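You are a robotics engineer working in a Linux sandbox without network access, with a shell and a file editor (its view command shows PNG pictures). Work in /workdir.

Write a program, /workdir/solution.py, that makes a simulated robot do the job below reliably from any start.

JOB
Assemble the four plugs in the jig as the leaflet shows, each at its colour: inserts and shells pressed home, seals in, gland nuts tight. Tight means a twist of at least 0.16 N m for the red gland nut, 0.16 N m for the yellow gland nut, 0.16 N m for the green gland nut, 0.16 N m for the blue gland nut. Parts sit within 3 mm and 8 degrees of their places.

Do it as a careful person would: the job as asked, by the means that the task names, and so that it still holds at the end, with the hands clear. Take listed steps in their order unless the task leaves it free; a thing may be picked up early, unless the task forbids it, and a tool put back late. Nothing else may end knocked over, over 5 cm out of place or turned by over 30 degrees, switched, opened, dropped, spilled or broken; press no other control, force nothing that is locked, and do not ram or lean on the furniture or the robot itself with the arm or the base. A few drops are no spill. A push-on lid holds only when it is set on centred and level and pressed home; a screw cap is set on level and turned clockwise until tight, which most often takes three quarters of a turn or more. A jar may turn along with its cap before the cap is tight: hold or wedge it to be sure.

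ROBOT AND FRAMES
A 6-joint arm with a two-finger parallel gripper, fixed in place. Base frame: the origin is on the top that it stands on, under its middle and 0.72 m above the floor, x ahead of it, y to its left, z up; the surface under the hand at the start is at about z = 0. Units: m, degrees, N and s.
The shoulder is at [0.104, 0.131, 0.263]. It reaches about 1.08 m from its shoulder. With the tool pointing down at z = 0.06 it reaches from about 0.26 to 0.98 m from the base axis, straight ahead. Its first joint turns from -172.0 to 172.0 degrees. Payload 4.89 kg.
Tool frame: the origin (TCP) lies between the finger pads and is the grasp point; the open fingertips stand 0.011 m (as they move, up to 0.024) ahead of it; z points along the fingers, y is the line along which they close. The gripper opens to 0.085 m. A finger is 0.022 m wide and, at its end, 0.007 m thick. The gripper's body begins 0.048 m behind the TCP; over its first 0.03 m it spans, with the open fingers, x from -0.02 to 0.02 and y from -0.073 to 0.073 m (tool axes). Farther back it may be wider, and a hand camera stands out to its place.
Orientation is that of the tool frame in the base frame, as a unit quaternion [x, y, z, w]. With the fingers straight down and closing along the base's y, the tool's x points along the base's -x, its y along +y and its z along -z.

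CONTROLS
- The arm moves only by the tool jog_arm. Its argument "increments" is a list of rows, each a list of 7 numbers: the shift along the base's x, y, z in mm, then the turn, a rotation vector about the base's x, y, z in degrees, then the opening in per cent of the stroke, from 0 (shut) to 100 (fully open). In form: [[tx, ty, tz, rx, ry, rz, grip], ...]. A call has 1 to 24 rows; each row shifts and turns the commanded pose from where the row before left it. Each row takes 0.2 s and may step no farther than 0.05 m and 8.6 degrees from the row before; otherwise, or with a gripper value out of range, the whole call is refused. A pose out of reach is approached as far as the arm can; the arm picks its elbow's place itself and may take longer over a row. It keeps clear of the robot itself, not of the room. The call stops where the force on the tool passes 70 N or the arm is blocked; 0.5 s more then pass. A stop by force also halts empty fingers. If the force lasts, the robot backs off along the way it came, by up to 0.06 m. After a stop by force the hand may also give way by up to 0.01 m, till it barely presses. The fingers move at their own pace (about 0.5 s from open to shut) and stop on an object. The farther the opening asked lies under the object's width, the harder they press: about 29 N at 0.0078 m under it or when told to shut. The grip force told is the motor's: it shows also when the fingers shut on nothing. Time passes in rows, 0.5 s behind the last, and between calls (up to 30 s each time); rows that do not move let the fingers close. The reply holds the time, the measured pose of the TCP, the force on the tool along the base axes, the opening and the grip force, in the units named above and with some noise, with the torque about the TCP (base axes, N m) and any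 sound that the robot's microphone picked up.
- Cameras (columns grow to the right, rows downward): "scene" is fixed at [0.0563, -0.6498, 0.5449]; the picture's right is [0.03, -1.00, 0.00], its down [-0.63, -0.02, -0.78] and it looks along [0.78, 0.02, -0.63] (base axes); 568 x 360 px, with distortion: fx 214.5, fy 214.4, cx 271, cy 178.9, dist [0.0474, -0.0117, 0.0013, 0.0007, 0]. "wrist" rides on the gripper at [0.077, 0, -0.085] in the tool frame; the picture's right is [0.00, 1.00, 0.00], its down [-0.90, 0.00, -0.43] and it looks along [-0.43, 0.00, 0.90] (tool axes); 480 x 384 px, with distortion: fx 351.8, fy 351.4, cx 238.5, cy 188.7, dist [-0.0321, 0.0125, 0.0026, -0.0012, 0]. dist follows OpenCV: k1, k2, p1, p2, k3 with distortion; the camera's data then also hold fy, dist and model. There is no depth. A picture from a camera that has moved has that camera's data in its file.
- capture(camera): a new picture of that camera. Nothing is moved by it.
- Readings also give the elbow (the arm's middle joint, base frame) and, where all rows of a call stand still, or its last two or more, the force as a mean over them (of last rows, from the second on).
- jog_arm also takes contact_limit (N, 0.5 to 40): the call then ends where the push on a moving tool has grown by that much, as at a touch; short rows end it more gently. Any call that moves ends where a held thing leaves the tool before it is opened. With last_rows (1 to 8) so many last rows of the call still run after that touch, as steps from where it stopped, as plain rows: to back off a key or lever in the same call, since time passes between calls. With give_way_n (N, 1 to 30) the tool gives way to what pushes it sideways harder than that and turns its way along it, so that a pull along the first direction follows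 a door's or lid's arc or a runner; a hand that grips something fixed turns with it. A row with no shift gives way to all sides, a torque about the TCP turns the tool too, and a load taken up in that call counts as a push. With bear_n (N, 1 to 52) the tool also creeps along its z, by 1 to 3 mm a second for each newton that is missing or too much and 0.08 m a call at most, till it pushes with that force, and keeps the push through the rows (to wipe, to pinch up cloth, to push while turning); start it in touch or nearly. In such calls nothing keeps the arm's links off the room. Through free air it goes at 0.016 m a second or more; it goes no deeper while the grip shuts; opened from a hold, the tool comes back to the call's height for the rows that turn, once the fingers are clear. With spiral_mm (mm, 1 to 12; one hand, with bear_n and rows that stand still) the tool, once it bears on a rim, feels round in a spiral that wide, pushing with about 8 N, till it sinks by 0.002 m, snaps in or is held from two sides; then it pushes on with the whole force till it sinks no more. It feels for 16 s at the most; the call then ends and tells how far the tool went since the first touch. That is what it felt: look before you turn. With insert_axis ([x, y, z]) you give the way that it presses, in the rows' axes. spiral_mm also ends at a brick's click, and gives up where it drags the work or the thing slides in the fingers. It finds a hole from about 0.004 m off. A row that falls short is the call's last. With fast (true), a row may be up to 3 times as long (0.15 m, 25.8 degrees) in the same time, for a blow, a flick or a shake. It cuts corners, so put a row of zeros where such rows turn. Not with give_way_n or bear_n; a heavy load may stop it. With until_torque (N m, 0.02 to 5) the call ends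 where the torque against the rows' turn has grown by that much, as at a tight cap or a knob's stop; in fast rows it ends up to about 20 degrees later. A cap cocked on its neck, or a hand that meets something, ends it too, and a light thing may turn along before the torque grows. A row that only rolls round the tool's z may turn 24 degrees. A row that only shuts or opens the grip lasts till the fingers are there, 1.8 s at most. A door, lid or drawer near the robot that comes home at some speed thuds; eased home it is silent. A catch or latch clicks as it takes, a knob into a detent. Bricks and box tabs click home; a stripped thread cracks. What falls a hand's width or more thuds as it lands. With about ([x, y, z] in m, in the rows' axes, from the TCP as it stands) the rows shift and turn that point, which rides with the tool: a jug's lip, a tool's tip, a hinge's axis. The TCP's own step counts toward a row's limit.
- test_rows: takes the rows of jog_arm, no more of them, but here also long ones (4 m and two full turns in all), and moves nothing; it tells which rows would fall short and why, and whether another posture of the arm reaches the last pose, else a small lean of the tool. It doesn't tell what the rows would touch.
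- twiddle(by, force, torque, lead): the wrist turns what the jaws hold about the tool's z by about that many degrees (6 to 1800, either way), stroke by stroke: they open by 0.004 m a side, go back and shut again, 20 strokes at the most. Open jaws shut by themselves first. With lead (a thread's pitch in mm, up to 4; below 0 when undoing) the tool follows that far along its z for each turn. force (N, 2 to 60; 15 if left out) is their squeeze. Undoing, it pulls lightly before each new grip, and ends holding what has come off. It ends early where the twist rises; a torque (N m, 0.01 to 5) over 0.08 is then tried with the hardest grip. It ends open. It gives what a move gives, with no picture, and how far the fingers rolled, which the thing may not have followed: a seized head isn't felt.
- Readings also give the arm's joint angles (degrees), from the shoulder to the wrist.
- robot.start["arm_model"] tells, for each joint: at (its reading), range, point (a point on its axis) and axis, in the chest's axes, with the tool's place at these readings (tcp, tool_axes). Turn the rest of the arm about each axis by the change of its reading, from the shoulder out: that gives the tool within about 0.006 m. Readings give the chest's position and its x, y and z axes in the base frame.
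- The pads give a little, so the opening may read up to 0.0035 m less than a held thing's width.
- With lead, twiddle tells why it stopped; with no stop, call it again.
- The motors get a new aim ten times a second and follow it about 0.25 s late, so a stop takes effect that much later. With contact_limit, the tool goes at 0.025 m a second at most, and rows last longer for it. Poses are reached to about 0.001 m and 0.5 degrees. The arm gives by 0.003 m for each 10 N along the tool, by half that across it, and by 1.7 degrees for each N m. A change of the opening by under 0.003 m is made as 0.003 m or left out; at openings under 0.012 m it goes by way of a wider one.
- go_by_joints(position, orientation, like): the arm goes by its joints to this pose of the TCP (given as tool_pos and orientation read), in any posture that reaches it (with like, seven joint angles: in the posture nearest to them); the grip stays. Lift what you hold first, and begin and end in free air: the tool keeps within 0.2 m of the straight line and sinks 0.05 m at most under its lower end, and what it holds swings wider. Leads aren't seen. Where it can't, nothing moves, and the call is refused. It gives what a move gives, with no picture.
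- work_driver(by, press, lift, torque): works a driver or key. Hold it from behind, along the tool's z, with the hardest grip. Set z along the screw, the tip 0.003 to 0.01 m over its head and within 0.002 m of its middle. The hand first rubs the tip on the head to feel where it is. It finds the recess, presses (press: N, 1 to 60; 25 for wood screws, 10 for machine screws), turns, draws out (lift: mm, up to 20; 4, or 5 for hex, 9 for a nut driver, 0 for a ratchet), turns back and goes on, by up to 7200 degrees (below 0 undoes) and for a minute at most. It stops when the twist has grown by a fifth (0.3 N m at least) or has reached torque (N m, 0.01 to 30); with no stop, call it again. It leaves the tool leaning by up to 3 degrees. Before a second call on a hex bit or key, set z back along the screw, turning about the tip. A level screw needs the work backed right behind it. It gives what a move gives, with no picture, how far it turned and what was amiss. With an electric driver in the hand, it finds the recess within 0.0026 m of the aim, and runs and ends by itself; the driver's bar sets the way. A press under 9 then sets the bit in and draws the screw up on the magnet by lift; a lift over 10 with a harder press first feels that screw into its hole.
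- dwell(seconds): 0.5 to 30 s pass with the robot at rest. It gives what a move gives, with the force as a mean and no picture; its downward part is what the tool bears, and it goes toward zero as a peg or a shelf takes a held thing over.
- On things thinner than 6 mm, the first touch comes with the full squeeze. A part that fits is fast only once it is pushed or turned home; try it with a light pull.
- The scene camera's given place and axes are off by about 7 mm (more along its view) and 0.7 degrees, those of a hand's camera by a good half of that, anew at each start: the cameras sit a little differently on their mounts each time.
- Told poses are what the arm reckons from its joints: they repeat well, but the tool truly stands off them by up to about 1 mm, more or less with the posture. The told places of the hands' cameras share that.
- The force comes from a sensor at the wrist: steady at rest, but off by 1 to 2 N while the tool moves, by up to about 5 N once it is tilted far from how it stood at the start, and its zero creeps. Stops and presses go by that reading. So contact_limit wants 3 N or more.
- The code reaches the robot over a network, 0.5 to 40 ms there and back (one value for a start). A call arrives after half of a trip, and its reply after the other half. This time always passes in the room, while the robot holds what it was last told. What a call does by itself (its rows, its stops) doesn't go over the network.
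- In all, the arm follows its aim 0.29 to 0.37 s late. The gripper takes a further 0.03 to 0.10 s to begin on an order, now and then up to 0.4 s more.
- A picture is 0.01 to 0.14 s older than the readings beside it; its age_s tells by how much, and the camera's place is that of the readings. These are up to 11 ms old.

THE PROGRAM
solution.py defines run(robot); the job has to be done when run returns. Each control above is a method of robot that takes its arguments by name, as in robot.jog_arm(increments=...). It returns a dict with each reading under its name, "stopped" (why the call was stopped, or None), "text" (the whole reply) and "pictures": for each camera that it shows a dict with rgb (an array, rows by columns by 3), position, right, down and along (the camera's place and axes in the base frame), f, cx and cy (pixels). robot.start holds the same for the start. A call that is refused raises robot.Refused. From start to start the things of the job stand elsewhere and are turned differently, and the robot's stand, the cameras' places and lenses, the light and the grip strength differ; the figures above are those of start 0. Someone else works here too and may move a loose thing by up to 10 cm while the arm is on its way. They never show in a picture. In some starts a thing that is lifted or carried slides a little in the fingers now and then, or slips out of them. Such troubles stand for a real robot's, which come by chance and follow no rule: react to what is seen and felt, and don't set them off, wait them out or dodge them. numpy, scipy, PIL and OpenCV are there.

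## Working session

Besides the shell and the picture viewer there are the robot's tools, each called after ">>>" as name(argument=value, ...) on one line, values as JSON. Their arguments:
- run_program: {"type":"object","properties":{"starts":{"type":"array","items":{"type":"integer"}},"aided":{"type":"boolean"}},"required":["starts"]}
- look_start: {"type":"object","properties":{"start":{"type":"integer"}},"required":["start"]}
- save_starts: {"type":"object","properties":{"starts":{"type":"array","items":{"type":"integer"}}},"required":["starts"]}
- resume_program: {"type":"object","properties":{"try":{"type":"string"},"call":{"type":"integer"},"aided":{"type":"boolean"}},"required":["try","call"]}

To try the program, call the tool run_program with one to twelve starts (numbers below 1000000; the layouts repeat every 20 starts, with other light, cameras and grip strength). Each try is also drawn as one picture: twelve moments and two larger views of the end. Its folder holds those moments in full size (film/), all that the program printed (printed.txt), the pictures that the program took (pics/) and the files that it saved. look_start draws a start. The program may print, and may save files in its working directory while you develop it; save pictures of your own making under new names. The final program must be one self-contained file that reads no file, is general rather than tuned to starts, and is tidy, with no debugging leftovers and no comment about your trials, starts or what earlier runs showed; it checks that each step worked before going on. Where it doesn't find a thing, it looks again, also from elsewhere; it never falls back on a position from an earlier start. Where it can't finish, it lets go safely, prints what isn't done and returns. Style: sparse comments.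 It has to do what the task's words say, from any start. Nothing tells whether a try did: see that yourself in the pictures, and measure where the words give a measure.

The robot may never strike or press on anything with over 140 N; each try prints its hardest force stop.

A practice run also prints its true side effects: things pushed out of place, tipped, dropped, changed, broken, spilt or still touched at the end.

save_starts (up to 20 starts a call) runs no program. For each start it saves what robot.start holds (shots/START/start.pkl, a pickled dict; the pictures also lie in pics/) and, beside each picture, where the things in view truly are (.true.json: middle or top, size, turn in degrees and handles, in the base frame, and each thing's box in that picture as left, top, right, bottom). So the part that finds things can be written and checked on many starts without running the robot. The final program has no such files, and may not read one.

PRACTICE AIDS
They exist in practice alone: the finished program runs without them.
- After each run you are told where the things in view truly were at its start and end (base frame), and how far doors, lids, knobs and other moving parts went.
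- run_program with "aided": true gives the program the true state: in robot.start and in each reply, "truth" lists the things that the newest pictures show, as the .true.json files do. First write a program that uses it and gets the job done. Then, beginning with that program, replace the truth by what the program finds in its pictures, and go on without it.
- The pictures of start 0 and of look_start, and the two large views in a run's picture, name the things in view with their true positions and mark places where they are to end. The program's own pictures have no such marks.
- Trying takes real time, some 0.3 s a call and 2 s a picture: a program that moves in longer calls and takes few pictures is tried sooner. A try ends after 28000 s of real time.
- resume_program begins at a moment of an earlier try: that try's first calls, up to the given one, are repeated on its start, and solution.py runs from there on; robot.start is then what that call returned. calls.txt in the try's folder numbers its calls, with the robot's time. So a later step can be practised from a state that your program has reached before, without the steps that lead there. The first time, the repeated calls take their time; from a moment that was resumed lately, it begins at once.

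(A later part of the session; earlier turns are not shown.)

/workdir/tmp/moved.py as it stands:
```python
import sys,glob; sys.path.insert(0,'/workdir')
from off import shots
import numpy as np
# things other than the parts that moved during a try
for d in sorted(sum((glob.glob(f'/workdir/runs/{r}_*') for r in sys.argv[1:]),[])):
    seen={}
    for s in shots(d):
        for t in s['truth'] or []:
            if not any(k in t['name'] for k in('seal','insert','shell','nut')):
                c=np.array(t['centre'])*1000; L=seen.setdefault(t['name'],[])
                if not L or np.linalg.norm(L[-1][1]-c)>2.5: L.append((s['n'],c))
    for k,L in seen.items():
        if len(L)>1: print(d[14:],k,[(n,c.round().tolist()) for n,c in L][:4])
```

```bash
cd /workdir; python3 tmp/moved.py 032; n=$(grep -n '^>> fasten' runs/032_start55/log.txt | tail -1 | cut -d: -f1); grep -n '^>> fasten' runs/032_start55/log.txt; sed -n "$((n-22)),\$p" runs/032_start55/log.txt | sed 's/stopped in row.*heard/.. heard/; s/the commanded pose.*//' | cut -c1-190 | head -120
```

```text
926:>> fasten red gland nut call 628
1030:>> fasten yellow gland nut call 706
1135:>> fasten green gland nut call 785
1297:>> fasten blue gland nut call 914
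902 t=1105 jog 13  [ 735.6 -368.5  132. ] F [0.5, 0.1, -0.7] T [-0.01, 0.08, 0.0] gap 28.1 23.9 j6 -8.8 
>> check_hold call 903
904 capture check_hold
== in hand [-0.  -0.  17.8] lean -0.6 0.82 err [ 0.7 -0.5  0.2] true tilt 1
<< check_hold 0.19
<< carry (<736.0 -368.2 83.7 tilt 0.0 x@-75>, True)
>> fit <736.0 -368.2 83.7 tilt 0.0 x@-75> call 904
905 t=1106 jog 1  [ 735.5 -368.2  122.7] F [1.0, 0.3, 0.1] T [-0.05, 0.15, 0.01] gap 28.1 23.4 j6 -8.9 
906 t=1107 jog 1 {'contact_limit': 5} [ 735.4 -368.3  120.7] F [0.7, 0.2, 0.1] T [-0.03, 0.14, 0.0] gap 28.1 24.1 j6 -8.9 
907 t=1108 jog 1 {'contact_limit': 5} [ 735.5 -368.5  117.5] F [0.6, 0.1, 0.1] T [-0.02, 0.09, 0.01] gap 28.1 23.5 j6 -8.9 
908 t=1109 jog 1 {'contact_limit': 5} [ 735.5 -368.3  116.4] F [0.6, 0.1, -0.1] T [-0.01, 0.11, 0.02] gap 28.1 23.9 j6 -8.9 
909 t=1111 jog 6 {'contact_limit': 4} [ 735.6 -368.5  101.7] F [0.3, 0.5, 1.3] T [-0.03, 0.05, 0.01] gap 28.1 23.1 j6 -8.9 heard: pop / stopped in row 6: the force on the tool changed by as 
>> feed . 101.47 call 909
910 t=1112 jog 1  [ 735.6 -368.5  101.7] F [-0.2, 0.4, 2.6] T [-0.03, 0.02, 0.01] gap 28.1 23.6 j6 -8.9 
911 t=1113 jog 1  [ 735.7 -368.6  101.6] F [-0.3, 0.8, 4.5] T [-0.04, 0.05, 0.01] gap 28.1 23.6 j6 -8.9 
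<< feed True
>> push . 0 call 911
912 t=1114 jog 2  [ 735.8 -368.6  101.7] F [-0.2, 0.4, 2.6] T [-0.03, 0.01, 0.0] gap 28.1 23.3 j6 -8.9 
>> let_go 33.30 call 912
913 t=1116 jog 2  [ 735.8 -368.5  101.1] F [0.3, -0.2, -0.1] T [0.02, 0.05, 0.01] gap 39.9 0.1 j6 -8.9 
914 t=1117 jog 3  [ 735.7 -368.5  134. ] F [0.1, -0.5, -0.8] T [0.08, 0.04, -0.01] gap 39.9 0.1 j6 -8.9 
<< move_on False
>> fasten blue gland nut call 914
>> tighten False call 914
916 t=1122 jog 21  [ 736.1 -368.5  129.2] F [0.6, 0.2, 0.6] T [-0.01, 0.09, 0.01] gap 37.3 0.1 j6 -165.3 
917 t=1123 go_ 0  [ 736.1 -368.6  130.2] F [0.6, -0.1, 0.0] T [0.01, 0.1, 0.0] gap 37.3 0.1 j6 -165.2 
918 t=1125 jog 3 {'contact_limit': 5} [ 735.8 -368.4  102.6] F [0.4, 0.1, -0.2] T [-0.02, 0.07, 0.02] gap 37.3 0.0 j6 -165.2 
>> reseat call 918
919 t=1126 jog 2  [ 735.8 -368.4  102.5] F [0.1, 0.1, -0.2] T [-0.01, 0.02, 0.01] gap 47.9 0.0 j6 -165.2 
920 t=1128 jog 2 {'contact_limit': 5} [ 736.  -368.5   83.4] F [0.7, 0.1, 0.2] T [0.0, 0.11, 0.01] gap 47.9 0.1 j6 -165.2 
921 t=1130 jog 2  [ 736.  -368.    85.5] F [0.6, 0.5, 0.1] T [-0.07, 0.09, -0.01] gap 29.7 0.0 j6 -165.2 stopped in row 2: the held thing left the tool; 
>> push . 26 call 921
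922 t=1131 jog 1  [ 736.3 -368.    84.9] F [-0.8, 0.9, 9.2] T [0.06, 0.06, 0.0] gap 28.7 10.6 j6 -165.2 
923 t=1133 jog 1  [ 736.4 -368.3   84.6] F [-1.5, 1.1, 9.6] T [-0.11, 0.05, 0.0] gap 29.7 10.7 j6 -165.2 
924 t=1134 jog 1  [ 735.5 -367.6   79.2] F [-0.1, 0.4, -0.3] T [-0.05, 0.01, 0.01] gap 38.0 1.0 j6 -165.2 stopped in row 1: the held thing left the tool; 
925 t=1136 jog 2  [ 735.8 -367.8   79.3] F [-1.7, 1.7, 0.8] T [0.05, 0.12, 0.01] gap 35.6 18.5 j6 -165.2 
926 t=1137 jog 2  [ 735.8 -367.8   79.3] F [0.5, 0.2, -0.2] T [-0.01, 0.09, 0.0] gap 47.5 0.1 j6 -165.2 
927 t=1138 jog 3  [ 735.6 -367.7  102.3] F [0.7, 0.1, -0.9] T [-0.01, 0.11, -0.02] gap 47.5 0.2 j6 -165.2 
>> run_down call 927
928 t=1139 jog 1 {'contact_limit': 5} [ 736.6 -368.3  102.5] F [0.6, 0.5, -1.0] T [-0.07, 0.1, -0.01] gap 47.5 0.1 j6 -165.2 
929 t=1140 jog 1 {'contact_limit': 5} [ 736.6 -368.2  102.4] F [0.5, 0.1, -0.8] T [-0.02, 0.08, -0.01] gap 47.5 0.1 j6 -165.2 
930 t=1142 jog 2  [ 735.7 -367.8  102.4] F [0.5, 0.2, -0.6] T [-0.04, 0.09, 0.0] gap 26.7 19.6 j6 -165.2 
931 t=1144 jog 6 {'until_torque': 0.1} [ 735.8 -368.1  102.3] F [0.8, 0.4, 2.0] T [-0.06, 0.11, 0.01] gap 26.7 19.0 j6 -55.0 
932 t=1146 jog 6 {'until_torque': 0.1} [ 735.8 -368.4  102.4] F [0.6, 0.4, 1.8] T [-0.08, 0.1, 0.01] gap 26.7 18.6 j6 55.0 
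933 t=1147 jog 6 {'until_torque': 0.1} [ 735.9 -368.3  102.3] F [-0.6, 1.1, 4.4] T [-0.01, 0.11, 0.03] gap 26.7 18.0 j6 165.1 
934 t=1149 jog 2  [ 735.8 -368.3  102.3] F [0.3, 0.5, -0.1] T [-0.07, 0.04, 0.0] gap 38.3 0.1 j6 165.1 
935 t=1153 jog 17  [ 735.6 -368.4  100.7] F [1.0, 0.2, -0.3] T [-0.02, 0.16, 0.01] gap 38.3 0.0 j6 -165.2 
936 t=1154 jog 2  [ 735.5 -368.3  100.7] F [1.1, 0.3, 0.0] T [-0.04, 0.18, 0.01] gap 26.7 19.2 j6 -165.2 
937 t=1156 jog 6 {'until_torque': 0.1} [ 735.7 -368.2  100.6] F [0.7, 0.1, 2.0] T [0.02, 0.09, 0.0] gap 26.7 19.2 j6 -54.9 
938 t=1158 jog 6 {'until_torque': 0.1} [ 735.9 -368.1  100.6] F [0.3, 0.4, 2.3] T [-0.01, 0.07, 0.02] gap 26.7 19.5 j6 54.9 
939 t=1160 jog 6 {'until_torque': 0.1} [ 735.9 -368.4  100.5] F [-0.3, 1.2, 4.4] T [-0.04, 0.1, 0.01] gap 26.7 19.4 j6 164.9 
940 t=1162 jog 2  [ 735.9 -368.3  100.6] F [0.6, 0.4, -0.4] T [-0.07, 0.1, -0.02] gap 38.3 0.0 j6 165.0 
941 t=1166 jog 17  [ 736.  -368.2   99.2] F [0.3, -0.4, 0.1] T [0.06, 0.06, -0.01] gap 38.3 0.0 j6 -165.0 
942 t=1167 jog 2  [ 735.9 -368.2   99.4] F [0.3, -0.1, -0.2] T [0.02, 0.07, 0.0] gap 26.7 19.0 j6 -165.0 
943 t=1169 jog 6 {'until_torque': 0.1} [ 736.  -368.3   99.3] F [0.7, 0.0, 2.6] T [0.06, 0.19, 0.0] gap 26.7 19.5 j6 -54.9 
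944 t=1171 jog 6 {'until_torque': 0.1} [ 736.2 -368.5   99.3] F [0.4, 0.1, 4.2] T [-0.01, 0.01, 0.02] gap 26.7 19.4 j6 55.0 
945 t=1172 jog 1  [ 736.2 -368.5   99.3] F [0.2, 0.1, 1.9] T [0.0, 0.04, 0.0] gap 26.7 18.9 j6 55.2 
946 t=1174 jog 6 {'until_torque': 0.1} [ 736.2 -368.3   99.3] F [0.3, 0.2, 2.1] T [0.01, 0.12, 0.01] gap 26.7 19.1 j6 164.8 
947 t=1175 jog 2  [ 736.1 -368.5   98.2] F [0.9, 0.2, -0.3] T [-0.05, 0.15, 0.0] gap 38.3 0.1 j6 164.9 
948 t=1180 jog 17  [ 736.  -368.5   97.9] F [0.8, 0.2, 0.1] T [-0.01, 0.13, -0.02] gap 38.3 0.0 j6 -165.0 
949 t=1181 jog 2  [ 736.  -368.6   98. ] F [0.8, 0.0, 0.2] T [0.01, 0.14, -0.01] gap 27.1 18.8 j6 -165.0 
950 t=1183 jog 6 {'until_torque': 0.1} [ 735.8 -368.5   98. ] F [0.9, -0.2, 0.2] T [0.02, 0.16, 0.0] gap 27.1 19.5 j6 -55.3 
951 t=1185 jog 6 {'until_torque': 0.1} [ 736.2 -368.6   97.9] F [1.3, 0.6, 2.6] T [-0.06, 0.2, 0.0] gap 27.1 19.0 j6 54.8 
952 t=1186 jog 6 {'until_torque': 0.1} [ 736.3 -368.6   97.9] F [-0.3, 1.1, 5.0] T [-0.04, 0.15, 0.03] gap 27.1 18.9 j6 165.0 
953 t=1188 jog 2  [ 736.2 -368.6   97.9] F [0.6, 0.3, 0.0] T [-0.05, 0.09, 0.0] gap 38.3 0.0 j6 165.2 
954 t=1192 jog 17  [ 735.8 -368.4   96.1] F [0.5, 0.3, 0.0] T [-0.03, 0.07, -0.01] gap 38.3 0.1 j6 -165.1 
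955 t=1194 jog 2  [ 735.9 -368.4   96.1] F [0.4, -0.1, 0.2] T [0.01, 0.08, -0.01] gap 26.7 18.9 j6 -165.2 
956 t=1196 jog 6 {'until_torque': 0.1} [ 735.8 -368.3   96.1] F [0.8, -0.3, -0.1] T [0.06, 0.12, -0.03] gap 26.7 18.8 j6 -55.1 
957 t=1198 jog 6 {'until_torque': 0.1} [ 735.9 -368.3   96. ] F [0.5, 0.4, 2.8] T [0.02, 0.14, 0.01] gap 26.7 19.5 j6 55.2 
958 t=1200 jog 6 {'until_torque': 0.1} [ 736.  -368.6   96. ] F [-0.2, 1.2, 4.5] T [-0.04, 0.15, 0.02] gap 26.7 19.3 j6 165.0 
959 t=1202 jog 2  [ 736.  -368.5   96. ] F [0.8, 0.4, -0.2] T [-0.05, 0.13, 0.0] gap 38.3 0.2 j6 165.0 
960 t=1206 jog 17  [ 736.  -368.7   94. ] F [0.9, -0.4, -0.1] T [0.07, 0.12, 0.01] gap 38.3 0.0 j6 -165.2 
961 t=1207 jog 2  [ 736.  -368.7   94.4] F [1.0, -0.4, -0.6] T [0.09, 0.14, 0.0] gap 26.7 18.7 j6 -165.3 
962 t=1209 jog 6 {'until_torque': 0.1} [ 736.  -368.7   94.3] F [1.0, 0.0, 0.0] T [0.04, 0.18, 0.01] gap 26.7 18.5 j6 -55.2 
963 t=1211 jog 6 {'until_torque': 0.1} [ 736.1 -368.7   94.2] F [0.8, 0.2, 2.6] T [0.03, 0.12, 0.01] gap 26.7 18.5 j6 54.8 
964 t=1213 jog 6 {'until_torque': 0.1} [ 736.3 -368.5   94.2] F [0.2, 0.0, 4.5] T [0.06, 0.16, 0.01] gap 26.7 19.0 j6 164.9 
965 t=1214 jog 2  [ 736.2 -368.5   94.3] F [0.7, -0.1, -0.2] T [0.0, 0.12, -0.01] gap 38.3 0.1 j6 165.1 
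966 t=1218 jog 17  [ 736.1 -368.1   92.2] F [0.8, 0.2, -0.3] T [-0.01, 0.12, 0.01] gap 38.3 0.1 j6 -165.3 
967 t=1219 jog 1 {'contact_limit': 5} [ 735.7 -368.    92.3] F [1.0, -0.2, 0.1] T [0.04, 0.15, -0.01] gap 38.3 0.0 j6 -165.3 
968 t=1220 jog 1 {'contact_limit': 5} [ 735.9 -369.4   92.3] F [1.0, -0.1, -0.3] T [0.03, 0.14, 0.0] gap 38.3 0.1 j6 -165.4 
969 t=1222 jog 2  [ 736.  -369.4   92.4] F [1.2, 0.0, 0.0] T [0.05, 0.16, -0.01] gap 26.7 18.6 j6 -165.3 
<< run_down False
970 t=1223 jog 2  [ 736.  -369.4   92.4] F [1.0, -0.2, -0.1] T [0.04, 0.16, -0.02] gap 38.3 0.1 j6 -165.3 
971 t=1224 jog 3  [ 735.8 -369.2  120.3] F [0.6, 0.3, 0.0] T [-0.02, 0.1, -0.01] gap 38.3 0.1 j6 -165.3 
<< tighten 0.00
>> press blue gland nut 8 call 971
973 t=1226 jog 3  [ 736.3 -368.5  137.6] F [0.7, 0.2, -0.4] T [-0.02, 0.12, -0.01] gap 0.0 18.0 j6 -173.7 
974 t=1227 go_ 0  [ 736.4 -368.5  137.5] F [0.7, 0.2, -0.1] T [-0.02, 0.12, -0.01] gap 0.0 18.2 j6 -173.7 
975 t=1228 jog 2  [ 736.4 -368.5  137.6] F [0.7, 0.3, -0.1] T [-0.03, 0.11, -0.01] gap 0.0 17.8 j6 -173.7 
976 t=1230 jog 10 {'contact_limit': 4} [ 735.7 -368.   117.8] F [0.6, 0.2, 1.1] T [-0.01, 0.1, 0.02] gap 0.0 14.1 j6 -173.7 stopped in row 9: the force on the tool changed by as much as was 
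>> push . 8 call 976
977 t=1231 jog 1  [ 735.9 -368.1  117.7] F [0.3, 0.8, 4.2] T [-0.02, 0.13, 0.02] gap 0.0 14.2 j6 -173.7 
978 t=1232 jog 1  [ 736.2 -368.3  117.5] F [-0.3, 1.0, 8.2] T [0.05, 0.16, 0.02] gap 0.0 14.2 j6 -173.7 
979 t=1233 jog 2  [ 736.2 -368.3  117.7] F [0.2, 1.1, 4.7] T [0.0, 0.21, 0.02] gap 0.0 13.7 j6 -173.7 
980 t=1234 jog 2  [ 735.6 -367.9  137.8] F [0.8, 0.2, -0.2] T [-0.02, 0.14, -0.01] gap 0.0 18.6 j6 -173.7 
<< press 5.26
>> tighten True call 980
982 t=1236 jog 3  [ 736.  -368.2  130.6] F [0.8, 0.3, 0.6] T [-0.05, 0.13, 0.0] gap 38.0 0.1 j6 -165.4 
983 t=1237 go_ 0  [ 736.  -368.2  130.7] F [0.8, 0.6, 0.5] T [-0.08, 0.13, 0.0] gap 38.0 0.0 j6 -165.4 
984 t=1238 jog 3 {'contact_limit': 5} [ 735.9 -368.1  102.7] F [1.2, -0.1, 0.7] T [0.02, 0.17, 0.01] gap 38.0 0.0 j6 -165.4 
>> reseat call 984
985 t=1240 jog 2  [ 735.9 -368.1  102.6] F [1.1, -0.2, 0.1] T [0.04, 0.17, 0.0] gap 47.9 0.1 j6 -164.9 
986 t=1241 jog 2 {'contact_limit': 5} [ 736.2 -368.2   83.7] F [0.9, 0.0, 0.4] T [0.0, 0.15, 0.01] gap 47.9 0.1 j6 -164.9 
987 t=1244 jog 2  [ 736.  -368.4   85.4] F [-1.0, 1.7, 9.1] T [-0.08, 0.24, 0.0] gap 28.7 15.2 j6 -164.9 stopped in row 2: the held thing left the tool; 
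>> push . 26 call 987
988 t=1246 jog 1  [ 735.8 -368.5   85.4] F [-0.2, 0.3, 8.9] T [0.01, 0.2, 0.02] gap 28.7 11.8 j6 -165.0 
989 t=1248 jog 1  [ 734.4 -367.    78.6] F [1.2, 0.1, -0.6] T [0.05, 0.13, 0.01] gap 37.6 0.1 j6 -165.0 
990 t=1248 jog 2  [ 735.4 -368.1   80.1] F [-0.4, 0.7, -0.1] T [0.01, 0.13, 0.01] gap 37.0 16.9 j6 -165.0 
991 t=1250 jog 2  [ 736.4 -368.4   79.9] F [0.7, 0.0, 0.0] T [0.02, 0.11, 0.01] gap 48.5 0.2 j6 -165.0 
992 t=1251 jog 3  [ 735.4 -367.8  102.2] F [0.8, 0.2, -0.3] T [-0.02, 0.12, -0.02] gap 48.5 0.0 j6 -165.0 
>> run_down call 992
993 t=1252 jog 1 {'contact_limit': 5} [ 736.2 -368.3  102. ] F [0.9, 0.2, -0.6] T [-0.03, 0.14, -0.02] gap 48.5 0.0 j6 -165.0 
994 t=1253 jog 2  [ 736.2 -368.3  102.2] F [0.9, 0.3, -0.1] T [-0.02, 0.13, -0.02] gap 27.1 18.6 j6 -165.0 
995 t=1255 jog 6 {'until_torque': 0.1} [ 736.2 -368.5  102.1] F [0.6, 0.6, 2.7] T [-0.05, 0.15, 0.01] gap 27.1 18.6 j6 -55.1 
996 t=1257 jog 6 {'until_torque': 0.1} [ 735.9 -368.4  102.1] F [0.9, 0.5, 3.1] T [0.02, 0.23, 0.01] gap 27.1 17.8 j6 55.2 
997 t=1259 jog 6 {'until_torque': 0.1} [ 736.4 -368.5  102.1] F [-0.1, 0.6, 4.9] T [0.06, 0.18, 0.02] gap 27.1 18.3 j6 165.1 
998 t=1261 jog 2  [ 736.4 -368.4  102.1] F [0.8, 0.1, 0.1] T [-0.01, 0.12, 0.0] gap 38.3 0.0 j6 165.1 
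999 t=1265 jog 17  [ 736.2 -368.4  100.1] F [0.7, 0.0, 0.3] T [0.0, 0.1, 0.01] gap 38.3 0.2 j6 -165.2 
1000 t=1266 jog 2  [ 736.2 -368.4  100.3] F [0.8, 0.0, 0.4] T [0.01, 0.11, 0.01] gap 27.1 18.8 j6 -165.2 
1001 t=1268 jog 6 {'until_torque': 0.1} [ 736.  -368.3  100.3] F [1.3, 0.2, 0.1] T [-0.01, 0.2, -0.01] gap 27.1 18.1 j6 -55.1 
```

```bash
cd /workdir; ls -d runs/030* runs/031*; for d in runs/030* runs/031*; do sed 's/stopped in row.*heard/.. heard/; s/the commanded pose.*//; s/ T \[[^]]*\]//; s/j6 [-0-9.]*//' $d/log.txt | cut -c1-150 | head -48; done; grep -A12 '^>> reseat' runs/032_start55/log.txt | tail -13 | sed 's/the commanded pose.*//; s/ T \[[^]]*\]//; s/j6 [-0-9.]*//' | cut -c1-170
```

```text
runs/030_start20
runs/031_start20
1 capture 
2 t=944 go_ 0  [ 736.  -369.4  130. ] F [0.2, 0.1, -0.7] gap 48.1 0.3  
3 t=946 jog 2  [ 736.  -369.4  130. ] F [0.2, -0.1, -0.9] gap 38.0 0.1  
4 t=947 jog 3  [ 735.8 -369.5  102. ] F [0.0, -0.2, -0.7] gap 38.0 0.1  
5 t=948 jog 2  [ 735.8 -369.5  102. ] F [0.1, -0.1, -0.4] gap 30.8 0.1  
6 t=949 jog 2 {'contact_limit': 5} [ 736.3 -368.5   90.4] F [0.2, 0.1, -0.3] gap 30.8 0.1  
7 t=951 jog 5 {'contact_limit': 4} [ 736.2 -369.    84.5] F [0.3, -0.1, 0.4] gap 31.1 0.7  stopped in row 5: the force on the tool changed by as much 
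8 t=952 jog 1  [ 736.4 -369.1   84.3] F [-0.1, 0.3, 3.5] gap 31.1 0.3  
9 t=952 jog 1  [ 736.6 -369.3   84. ] F [-0.9, 0.9, 7.4] gap 31.7 1.1  
10 t=953 jog 1  [ 736.5 -369.4   83.6] F [-0.2, 0.9, 11.0] gap 32.0 1.5  
11 t=954 jog 1  [ 736.7 -369.7   83.2] F [-0.5, 1.0, 14.3] gap 32.4 2.1  
12 t=955 jog 1  [ 736.5 -368.9   82.2] F [-2.2, 3.0, 17.3] gap 32.4 17.7  heard: snap
13 t=957 jog 2  [ 736.6 -368.9   81.2] F [-0.8, 0.8, 4.6] gap 33.7 16.0  
14 t=958 jog 3  [ 736.3 -368.6   93.3] F [0.1, -0.1, -0.7] gap 30.8 0.1  heard: pop, pop / stopped in row 3: the held thing left the tool; 
15 t=960 jog 2  [ 736.6 -368.3   93.4] F [0.2, 0.4, -0.4] gap 28.1 19.9  heard: snap, snap
16 t=962 jog 9  [ 736.4 -368.4  101.6] F [0.5, -0.3, -1.1] gap 28.1 20.0  
17 t=963 jog 2  [ 735.6 -368.2  101.5] F [0.5, -0.3, -0.9] gap 28.1 19.8  
18 t=965 jog 3  [ 738.  -368.2  101.7] F [0.1, -0.1, -1.0] gap 28.1 20.1  
19 t=966 jog 3  [ 735.5 -368.3  102.3] F [0.7, -0.4, -1.0] gap 28.1 20.4  
20 t=967 jog 4  [ 738.7 -368.8  102.4] F [0.3, -0.4, -1.2] gap 28.1 20.4  
21 t=969 jog 4  [ 735.5 -368.3  101.9] F [0.7, -0.3, -0.9] gap 28.1 20.4  
22 t=970 jog 2  [ 735.5 -368.3  101.8] F [0.7, -0.1, -1.0] gap 38.0 0.0  
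23 t=971 jog 2  [ 735.5 -368.3  101.8] F [0.7, -0.3, -1.0] gap 31.1 0.0  
24 t=972 jog 2 {'contact_limit': 5} [ 734.7 -368.7   90.6] F [1.7, 0.3, 0.0] gap 31.1 0.8  
25 t=974 jog 5 {'contact_limit': 4} [ 735.2 -368.9   84.1] F [1.1, 0.3, -0.1] gap 31.1 1.3  stopped in row 5: the force on the tool changed by as much
26 t=975 jog 1  [ 735.1 -369.2   83.8] F [1.9, 0.2, 2.8] gap 31.7 0.9  
27 t=976 jog 1  [ 735.6 -368.7   83.3] F [0.6, 1.3, 6.4] gap 31.7 1.1  
28 t=976 jog 1  [ 735.9 -368.5   82.8] F [0.9, 1.6, 9.8] gap 31.7 1.9  
29 t=978 jog 1  [ 733.9 -367.4   73.5] F [0.2, 0.3, -1.3] gap 40.0 0.0  
30 t=979 jog 2  [ 735.2 -367.    74.3] F [2.8, 4.0, -0.6] gap 36.7 20.0  heard: pop
31 t=980 jog 3  [ 735.2 -368.9  101.5] F [0.8, 0.1, -1.5] gap 36.7 19.8  
32 t=981 jog 2  [ 735.5 -368.5  102.5] F [0.7, 0.0, -1.7] gap 36.7 25.7  
33 t=982 jog 2  [ 736.1 -367.1  101.8] F [0.4, -0.3, -1.3] gap 36.7 25.6  
34 t=983 jog 2  [ 735.2 -368.8  101.6] F [0.6, -0.1, -1.2] gap 36.7 26.0  
35 t=985 jog 2  [ 735.2 -368.8  101.6] F [0.5, -0.1, -1.0] gap 38.0 0.1  
36 t=986 jog 2  [ 735.2 -368.8  101.5] F [0.4, 0.0, -0.9] gap 31.1 0.0  
37 t=987 jog 2 {'contact_limit': 5} [ 735.8 -367.9   90.7] F [0.6, -0.3, -0.7] gap 31.1 0.1  
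38 t=989 jog 5 {'contact_limit': 4} [ 736.2 -368.1   85. ] F [0.9, -0.2, 0.1] gap 31.1 0.2  stopped in row 5: the force on the tool changed by as much
39 t=990 jog 1  [ 736.5 -368.1   84.6] F [0.7, 0.2, 2.8] gap 31.1 0.5  
40 t=990 jog 1  [ 736.9 -368.    84.3] F [-0.1, 0.7, 7.0] gap 31.7 1.5  
41 t=991 jog 1  [ 736.8 -368.    84. ] F [0.1, 0.6, 10.9] gap 32.0 1.9  
42 t=992 jog 1  [ 737.  -368.4   83.6] F [-0.2, 1.0, 14.4] gap 32.4 2.2  
43 t=994 jog 1  [ 736.8 -368.3   82.4] F [-1.6, 1.7, 15.0] gap 32.4 17.3  heard: snap
44 t=995 jog 2  [ 736.3 -367.7   80.8] F [0.4, 0.0, 2.1] gap 34.4 16.5  stopped in row 2: the held thing left the tool; 
45 t=996 jog 3  [ 735.8 -368.8  100.5] F [0.2, -0.1, -1.1] gap 30.8 0.0  heard: pop / stopped in row 3: the held thing left the tool; 
46 t=997 jog 2  [ 735.7 -368.7  100. ] F [0.6, 0.0, -1.1] gap 28.1 20.0  
47 t=998 jog 3  [ 736.  -368.   101.5] F [-0.2, -1.2, -1.4] gap 28.1 20.2  
48 t=999 jog 2  [ 735.7 -367.9  102.1] F [-0.1, -0.9, -1.8] gap 28.1 20.3  
1 capture 
2 t=944 go_ 0  [ 736.  -369.4  130. ] F [0.2, 0.1, -0.7] gap 48.1 0.3  
3 t=946 jog 2  [ 736.  -369.4  130. ] F [0.1, -0.1, -0.9] gap 38.0 0.1  
4 t=947 jog 3  [ 735.6 -369.3  101.9] F [0.2, -0.4, -0.4] gap 38.0 0.1  
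----- 0
5 t=948 jog 2  [ 735.6 -369.3  101.7] F [0.3, -0.2, -0.4] gap 30.8 0.1  
6 t=949 jog 2 {'contact_limit': 5} [ 735.7 -369.6   89.9] F [0.0, 0.3, -0.3] gap 30.8 0.1  
7 t=951 jog 4 {'contact_limit': 4} [ 736.1 -369.3   84.6] F [0.2, -0.3, 0.4] gap 31.1 0.3  stopped in row 4: the force on the tool changed by as much 
8 t=952 jog 2  [ 736.1 -369.1   86. ] F [1.0, -0.1, 3.0] gap 27.5 17.4  
9 t=953 jog 1  [ 736.3 -369.3   85.9] F [-1.0, 1.1, 7.6] gap 27.5 18.0  
10 t=954 jog 1  [ 736.4 -369.1   85.9] F [-0.7, -0.6, 10.7] gap 27.5 17.5  
11 t=955 jog 1  [ 736.5 -369.3   85.8] F [-0.9, 1.1, 14.9] gap 27.5 17.6  
12 t=956 jog 1  [ 736.7 -369.1   85. ] F [-2.0, 2.8, 17.8] gap 27.5 17.7  heard: snap
13 t=956 jog 2  [ 736.7 -369.    85. ] F [1.5, 0.0, 5.5] gap 27.5 17.2  
14 t=958 jog 2  [ 736.7 -369.    85. ] F [0.1, -0.3, -0.6] gap 38.0 0.2  
15 t=959 jog 2  [ 735.6 -368.9  101.7] F [0.2, 0.0, -0.8] gap 38.0 0.1  
16 t=960 jog 2  [ 735.7 -368.8  101.8] F [0.7, 0.0, -0.8] gap 28.1 20.3  
17 t=961 jog 2  [ 736.5 -368.8  101.6] F [-2.2, 1.8, -0.3] gap 28.1 20.3  
18 t=962 jog 2  [ 736.4 -368.8  101.5] F [0.0, 0.4, -0.9] gap 28.1 19.7  
19 t=964 jog 3  [ 738.7 -369.   103. ] F [-1.4, 0.6, 2.7] gap 28.1 20.1  heard: pop
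20 t=965 jog 3  [ 736.3 -369.1  102.7] F [0.9, 0.2, 1.3] gap 28.1 20.2  
21 t=966 jog 2  [ 736.2 -369.1  101.8] F [0.6, -0.2, -0.6] gap 38.0 0.0  
----- 1
22 t=968 jog 2  [ 736.2 -369.1  101.8] F [0.5, -0.2, -0.8] gap 31.1 0.0  
23 t=969 jog 2 {'contact_limit': 5} [ 735.4 -369.9   89.2] F [0.5, -0.2, -0.8] gap 31.1 0.0  
24 t=970 jog 4 {'contact_limit': 4} [ 735.6 -369.7   85.3] F [0.4, -0.5, 0.2] gap 31.1 0.1  stopped in row 4: the force on the tool changed by as much
25 t=972 jog 2  [ 735.6 -369.2   86.3] F [2.9, 0.1, 1.6] gap 27.5 17.7  
26 t=973 jog 1  [ 736.  -369.4   86.1] F [0.7, 0.9, 5.9] gap 27.5 17.9  
27 t=973 jog 1  [ 736.2 -369.4   85.7] F [0.1, 1.6, 10.1] gap 27.5 17.4  
28 t=974 jog 1  [ 736.3 -369.2   85.5] F [-0.3, 0.1, 13.2] gap 27.5 17.8  
29 t=975 jog 1  [ 736.5 -369.3   84.9] F [0.3, 2.3, 16.4] gap 27.5 18.1  heard: snap
30 t=976 jog 2  [ 736.3 -369.3   85. ] F [4.5, 1.4, 4.2] gap 27.5 17.6  
31 t=978 jog 2  [ 736.4 -369.2   85.3] F [0.7, 0.0, -0.8] gap 37.6 0.1  
32 t=979 jog 2  [ 735.9 -369.2  101.9] F [0.4, -0.2, -1.1] gap 37.6 0.2  
33 t=980 jog 2  [ 735.9 -369.2  101.9] F [0.4, -0.3, -1.0] gap 28.1 20.4  
34 t=981 jog 2  [ 736.2 -368.3  102. ] F [0.1, -1.1, -1.0] gap 28.1 19.9  
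35 t=982 jog 2  [ 736.  -369.   102.2] F [0.6, -0.1, -0.9] gap 28.1 20.4  
36 t=984 jog 3  [ 736.7 -368.2  102.1] F [-1.2, -2.4, -0.7] gap 28.1 20.1  
37 t=985 jog 3  [ 736.5 -369.1  101.9] F [0.6, 0.0, -0.6] gap 28.1 20.2  
38 t=986 jog 4  [ 736.8 -368.1  102.1] F [-4.0, -3.0, -0.5] gap 28.1 19.9  
39 t=988 jog 4  [ 736.3 -369.   102.2] F [0.5, -0.1, -0.6] gap 28.1 20.0  
40 t=989 jog 2  [ 736.3 -369.   102.1] F [0.3, -0.1, -0.9] gap 38.0 0.0  
----- 2
41 t=990 jog 2  [ 736.3 -369.1  102.1] F [0.5, -0.1, -0.9] gap 31.1 0.1  
42 t=991 jog 2 {'contact_limit': 5} [ 736.9 -368.2   89.2] F [0.3, -0.3, -0.4] gap 31.1 0.1  
43 t=993 jog 4 {'contact_limit': 4} [ 736.5 -368.6   83.6] F [0.0, -0.6, 0.5] gap 31.1 0.0  stopped in row 4: the force on the tool changed by as much
44 t=994 jog 2  [ 736.6 -368.6   85.1] F [-1.2, -1.3, 3.4] gap 27.5 18.0  
45 t=995 jog 1  [ 736.6 -368.8   85.1] F [-1.6, 1.2, 7.5] gap 27.5 17.6  
>> reseat call 1045
1046 t=1348 jog 2  [ 735.9 -368.5  103. ] F [0.8, 0.1, 0.1] gap 47.9 0.0  
1047 t=1350 jog 2 {'contact_limit': 5} [ 736.  -368.6   83.6] F [0.8, 0.7, 0.7] gap 47.9 0.0  
1048 t=1351 jog 2  [ 736.7 -369.1   86.3] F [0.3, 1.0, 5.1] gap 26.7 5.4  
>> push . 26 call 1048
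1049 t=1352 jog 1  [ 736.6 -369.1   86.2] F [0.4, 1.2, 9.1] gap 26.7 4.7  
1050 t=1353 jog 1  [ 736.7 -369.2   86. ] F [-0.4, 1.6, 12.9] gap 27.1 5.1  
1051 t=1354 jog 1  [ 736.8 -369.3   85.3] F [-0.7, 1.5, 16.2] gap 27.1 5.6  
1052 t=1355 jog 1  [ 736.3 -368.9   85. ] F [-1.2, 3.0, 19.1] gap 27.7 6.2  heard: snap
1053 t=1356 jog 2  [ 736.2 -368.7   85. ] F [0.8, 1.1, 7.2] gap 27.7 6.1  
1054 t=1358 jog 2  [ 736.2 -368.8   85.1] F [0.7, 0.3, -0.3] gap 47.9 0.1  
1055 t=1359 jog 3  [ 736.  -368.7  102.4] F [0.4, -0.2, -0.7] gap 47.9 0.0  
>> run_down call 1055
```

```bash
cd /workdir; sed 's/the commanded pose.*//; s/ T \[[^]]*\]//; s/j6 [-0-9.]*//' runs/031_start20/log.txt | grep -B4 -A3 -i "70 N\|passed\|backs\|backed" | cut -c1-260 | head -30; for s in 43 51 32; do echo == $s; grep -A9 '^>> reseat' runs/032_start$s/log.txt | sed 's/the commanded pose.*//; s/ T \[[^]]*\]//; s/j6 [-0-9.]*//' | grep -v "gap 4[78]\|^>>\|^--" | cut -c1-150 | head -34; done
```

```text
----- 6
124 t=1093 jog 2  [ 735.5 -369.1   98. ] F [0.4, -0.1, -1.4] gap 31.1 0.1  
125 t=1094 jog 1 {'contact_limit': 5} [ 735.9 -369.3   89.5] F [0.3, 0.1, -0.3] gap 31.1 0.0  
126 t=1096 jog 4 {'contact_limit': 4} [ 736.2 -369.1   83. ] F [0.6, -0.2, 0.5] gap 31.1 0.5  stopped in row 4: the force on the tool changed by as much as was asked; 
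127 t=1096 jog 2  [ 736.6 -369.2   85.1] F [0.4, 1.0, 2.5] gap 27.5 18.0  heard: pop / stops so far: 1, the hardest at 70 N / stopped in row 1: the force on the tool passed its limit at 70 N (the readings are from after the stop); 
128 t=1097 jog 1  [ 736.6 -369.2   85.1] F [-0.8, 1.7, 6.1] gap 27.5 18.0  stops so far: 1, the hardest at 70 N
129 t=1098 jog 1  [ 736.6 -369.2   85.1] F [1.2, 0.8, 9.5] gap 27.5 17.6  stops so far: 1, the hardest at 70 N
130 t=1099 jog 1  [ 736.6 -369.1   85.1] F [-0.7, -0.6, 13.2] gap 27.5 18.3  stops so far: 1, the hardest at 70 N
131 t=1100 jog 1  [ 736.6 -369.1   85.4] F [-2.3, 3.3, 19.5] gap 27.5 17.2  heard: snap / stops so far: 1, the hardest at 70 N
132 t=1100 jog 1  [ 736.6 -369.    85.4] F [-4.2, 2.1, 23.1] gap 27.5 17.4  stops so far: 1, the hardest at 70 N
133 t=1101 jog 1  [ 736.6 -369.    85.3] F [-1.9, 1.1, 24.6] gap 27.5 17.2  stops so far: 1, the hardest at 70 N
134 t=1102 jog 1  [ 736.4 -369.    85.3] F [0.1, 0.3, 25.6] gap 27.5 17.5  stops so far: 1, the hardest at 70 N
135 t=1103 jog 2  [ 736.7 -369.2   85.4] F [-2.0, 2.2, 10.1] gap 27.5 18.4  stops so far: 1, the hardest at 70 N
136 t=1105 jog 2  [ 736.6 -369.1   85.4] F [0.6, -0.1, -0.9] gap 37.6 0.0  stops so far: 1, the hardest at 70 N
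137 t=1106 jog 2  [ 735.7 -368.6   97.7] F [0.5, 0.0, -1.1] gap 37.6 0.1  stops so far: 1, the hardest at 70 N
138 t=1107 jog 2  [ 735.8 -368.6   97.9] F [0.7, -0.3, -1.0] gap 27.5 17.5  stops so far: 1, the hardest at 70 N
139 t=1108 jog 2  [ 736.5 -369.3   98. ] F [0.5, 2.5, -0.6] gap 27.5 17.9  stops so far: 1, the hardest at 70 N
140 t=1109 jog 2  [ 735.4 -369.    97.9] F [1.1, 0.4, -0.9] gap 27.5 18.1  stops so far: 1, the hardest at 70 N
141 t=1110 jog 2  [ 735.4 -369.    97.9] F [0.5, 0.2, -0.9] gap 38.0 0.1  stops so far: 1, the hardest at 70 N
----- 7
142 t=1112 jog 2  [ 735.4 -369.    97.9] F [0.7, 0.0, -0.8] gap 31.1 0.1  stops so far: 1, the hardest at 70 N
143 t=1112 jog 1 {'contact_limit': 5} [ 735.6 -368.8   88. ] F [0.9, -0.3, -0.6] gap 31.1 0.0  stops so far: 1, the hardest at 70 N
144 t=1114 jog 4 {'contact_limit': 4} [ 735.6 -368.7   83.4] F [0.7, 0.0, 0.0] gap 31.1 0.3  stops so far: 1, the hardest at 70 N / stopped in row 4: the force on the tool changed by as much as was asked; 
145 t=1116 jog 2  [ 736.2 -368.6   85.3] F [2.4, -0.5, 3.2] gap 27.5 17.6  heard: snap / stops so far: 1, the hardest at 70 N
146 t=1116 jog 1  [ 736.4 -368.7   85.3] F [-0.8, 1.4, 7.9] gap 27.5 17.2  stops so far: 1, the hardest at 70 N
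147 t=1117 jog 1  [ 736.2 -368.6   85.3] F [-0.1, 1.0, 11.2] gap 27.5 17.7  stops so far: 1, the hardest at 70 N
148 t=1118 jog 1  [ 736.3 -368.7   85.3] F [-0.9, 1.8, 15.2] gap 27.5 17.6  stops so far: 1, the hardest at 70 N
149 t=1119 jog 1  [ 736.3 -368.7   85.3] F [-1.9, 3.4, 21.7] gap 27.5 17.4  stops so far: 1, the hardest at 70 N
150 t=1120 jog 1  [ 736.4 -368.5   85.2] F [-1.9, 1.0, 24.4] gap 27.5 17.1  stops so far: 1, the hardest at 70 N
151 t=1120 jog 1  [ 736.2 -368.6   85.2] F [0.6, 2.2, 26.0] gap 27.5 17.5  stops so far: 1, the hardest at 70 N
== 43
695 t=800 jog 2  [ 260.1 -533.    85.2] F [0.6, -1.4, 2.5] gap 27.9 1.3  heard: snap
696 t=801 jog 1  [ 260.2 -533.1   85. ] F [0.3, 1.1, 7.5] gap 27.9 1.2  
697 t=802 jog 1  [ 260.2 -533.3   84.7] F [0.4, 2.9, 12.4] gap 28.3 2.4  
698 t=803 jog 1  [ 260.4 -533.4   84.7] F [-0.5, 1.9, 16.8] gap 28.9 3.1  
699 t=804 jog 1  [ 260.2 -533.4   84.6] F [1.1, 2.4, 21.7] gap 28.9 3.6  
700 t=805 jog 1  [ 260.1 -533.3   84.4] F [0.9, 0.5, 26.0] gap 29.3 4.5  
775 t=895 jog 2  [ 259.9 -607.7   86.4] F [0.8, -0.6, 6.4] gap 27.6 7.7  
776 t=896 jog 1  [ 260.  -608.2   86.2] F [0.9, 1.4, 11.8] gap 27.6 8.1  
777 t=897 jog 1  [ 259.8 -608.4   86.2] F [1.6, 1.4, 15.7] gap 27.6 7.2  
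778 t=898 jog 1  [ 260.1 -608.2   84.9] F [0.1, 3.7, 18.1] gap 27.6 8.1  heard: snap
779 t=899 jog 2  [ 260.  -607.8   84.9] F [2.1, -0.8, 4.7] gap 27.9 8.5  
== 51
693 t=770 jog 2  [ 591.4 -209.9   85. ] F [1.8, -0.6, 3.8] gap 27.5 7.9  
694 t=771 jog 1  [ 591.6 -209.9   85. ] F [-2.9, -1.5, 9.9] gap 27.5 7.3  
695 t=772 jog 1  [ 591.6 -210.    84.8] F [-1.6, 1.4, 14.6] gap 27.5 7.5  
696 t=772 jog 1  [ 591.6 -210.1   84.8] F [-2.3, 1.7, 19.3] gap 27.5 7.4  
697 t=773 jog 1  [ 591.6 -210.    84.7] F [-4.7, 0.4, 23.9] gap 27.5 7.3  
698 t=774 jog 1  [ 591.6 -209.9   84.6] F [-3.2, 0.0, 28.1] gap 28.0 8.1  
709 t=788 jog 2  [ 591.1 -209.5   84.6] F [-2.2, 0.5, 4.4] gap 28.5 1.5  
710 t=789 jog 1  [ 591.1 -209.6   84.3] F [-2.4, 2.0, 9.1] gap 28.5 1.6  
711 t=790 jog 1  [ 591.  -209.4   84.2] F [-1.7, -0.3, 13.3] gap 28.8 1.9  
712 t=790 jog 1  [ 590.8 -209.6   83.9] F [-2.3, 2.9, 18.2] gap 29.6 3.7  
713 t=791 jog 1  [ 590.9 -209.5   83.8] F [-3.9, 1.7, 23.1] gap 29.6 4.3  
714 t=792 jog 1  [ 590.7 -209.5   83.9] F [-2.1, 0.7, 25.1] gap 28.8 10.9  
729 t=815 jog 2  [ 591.  -209.2   84.4] F [1.8, -0.6, 2.9] gap 28.5 1.1  
730 t=816 jog 1  [ 591.2 -209.4   84.2] F [-1.0, -0.3, 7.1] gap 28.8 1.3  
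731 t=816 jog 1  [ 591.1 -209.1   83.9] F [-1.5, -1.5, 10.8] gap 29.1 1.7  
732 t=817 jog 1  [ 591.1 -209.3   83.8] F [-1.6, 0.4, 15.5] gap 29.1 1.9  
733 t=818 jog 1  [ 591.2 -209.3   83.6] F [-1.7, -1.5, 20.5] gap 29.6 3.8  
734 t=819 jog 1  [ 591.1 -209.4   83.5] F [-0.9, 1.3, 25.3] gap 29.6 4.0  
826 t=932 jog 2  [ 517.  -210.    86.4] F [-0.2, 0.2, 0.4] gap 27.2 8.8  stopped in row 2: the held thing left the tool; 
827 t=933 jog 1  [ 517.1 -210.    86.3] F [-0.8, 0.4, 4.8] gap 27.2 9.0  
828 t=934 jog 1  [ 517.3 -210.2   86.2] F [-1.8, 1.3, 10.0] gap 27.2 8.6  
829 t=935 jog 1  [ 517.2 -210.3   86.1] F [-1.0, 1.4, 14.8] gap 27.2 8.7  
830 t=935 jog 1  [ 516.7 -210.2   84.9] F [-0.5, 2.4, 19.1] gap 27.2 8.5  heard: snap
831 t=936 jog 2  [ 516.8 -210.3   85. ] F [-0.1, 1.0, 3.0] gap 26.9 9.3  
1005 t=1153 jog 2  [ 368.3 -211.    85.1] F [3.0, 0.3, 5.1] gap 27.5 4.9  
1006 t=1154 jog 1  [ 368.5 -211.1   85.1] F [-0.8, 2.5, 12.3] gap 27.5 4.2  
1007 t=1155 jog 1  [ 368.6 -211.2   84.9] F [-1.1, 3.6, 17.3] gap 27.5 4.0  
1008 t=1156 jog 1  [ 368.6 -211.1   84.8] F [-0.7, 1.8, 22.8] gap 27.5 4.2  
1009 t=1157 jog 1  [ 368.7 -211.1   84.7] F [-1.3, 2.5, 29.2] gap 28.0 4.8  
1010 t=1158 jog 2  [ 368.4 -211.    85.5] F [3.5, -0.2, -1.4] gap 26.9 2.9  
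1031 t=1194 jog 2  [ 369.2 -209.9   85.6] F [-0.5, 2.1, 8.9] gap 28.5 9.1  
1032 t=1194 jog 1  [ 369.1 -209.7   85.5] F [-0.2, 1.0, 13.4] gap 28.5 8.6  
1033 t=1195 jog 1  [ 369.1 -210.    85.2] F [1.1, 0.7, 10.6] gap 28.0 7.8  heard: snap
1034 t=1196 jog 2  [ 369.2 -209.9   84.8] F [-1.2, 2.5, 8.9] gap 27.5 7.3  
== 32
504 t=556 jog 2  [ 259.4 -459.4   86. ] F [-1.0, -0.1, 6.5] gap 27.6 6.8  
505 t=556 jog 1  [ 259.5 -459.9   85.8] F [-1.4, 2.4, 12.3] gap 27.6 6.3  
506 t=557 jog 1  [ 259.5 -460.2   85.4] F [-1.4, 2.1, 17.1] gap 27.6 5.7  
507 t=558 jog 1  [ 259.8 -459.7   84.6] F [0.3, 2.7, 21.6] gap 27.6 6.2  heard: snap
508 t=559 jog 2  [ 259.8 -459.5   84.8] F [-0.3, -1.5, 2.8] gap 27.6 6.0  
517 t=570 jog 2  [ 259.2 -459.1   85.2] F [-1.3, 1.0, 0.7] gap 27.6 6.9  stopped in row 2: the held thing left the tool; 
518 t=571 jog 1  [ 259.2 -459.1   85.2] F [-1.6, 1.9, 5.5] gap 27.6 6.9  
519 t=572 jog 1  [ 259.2 -459.    85.1] F [-0.8, 1.3, 10.0] gap 27.6 6.7  
520 t=573 jog 1  [ 259.2 -459.    85. ] F [-0.7, 2.1, 15.2] gap 27.6 6.6  
521 t=574 jog 1  [ 259.2 -459.2   84.8] F [-1.7, 4.3, 22.7] gap 27.6 7.3  
522 t=575 jog 1  [ 259.2 -459.1   84.7] F [-0.9, 2.4, 25.1] gap 27.6 7.2  
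549 t=621 jog 2  [ 259.6 -459.    84.5] F [-2.0, 0.4, 3.1] gap 29.2 0.6  
550 t=622 jog 1  [ 259.5 -459.1   84.3] F [-2.0, 1.8, 7.8] gap 29.2 1.1  
551 t=623 jog 1  [ 259.5 -459.2   84.1] F [-2.9, 3.3, 13.2] gap 29.6 1.9  
552 t=624 jog 1  [ 259.3 -458.    79.3] F [-0.2, 0.7, -1.4] gap 38.4 0.5  
553 t=625 jog 2  [ 259.2 -458.3   76.9] F [-1.0, 3.3, 1.6] gap 37.6 20.5  
614 t=690 jog 2  [ 259.9 -607.7   85.6] F [-0.3, 1.7, 2.2] gap 29.6 3.2  stopped in row 2: the held thing left the tool; 
615 t=692 jog 1  [ 259.5 -608.3   81.9] F [-1.2, 0.2, -0.6] gap 38.0 0.1  
616 t=693 jog 1  [ 259.9 -608.    82.2] F [-1.0, 1.3, 4.7] gap 34.4 19.9  
617 t=694 jog 1  [ 260.  -608.1   82.1] F [-1.7, 3.2, 9.7] gap 34.4 20.1  
618 t=695 jog 1  [ 260.3 -608.2   82.1] F [-1.2, 4.0, 14.0] gap 34.4 19.8  
619 t=696 jog 1  [ 260.2 -607.6   81.2] F [2.5, 5.8, 18.0] gap 34.4 19.7  heard: snap
```

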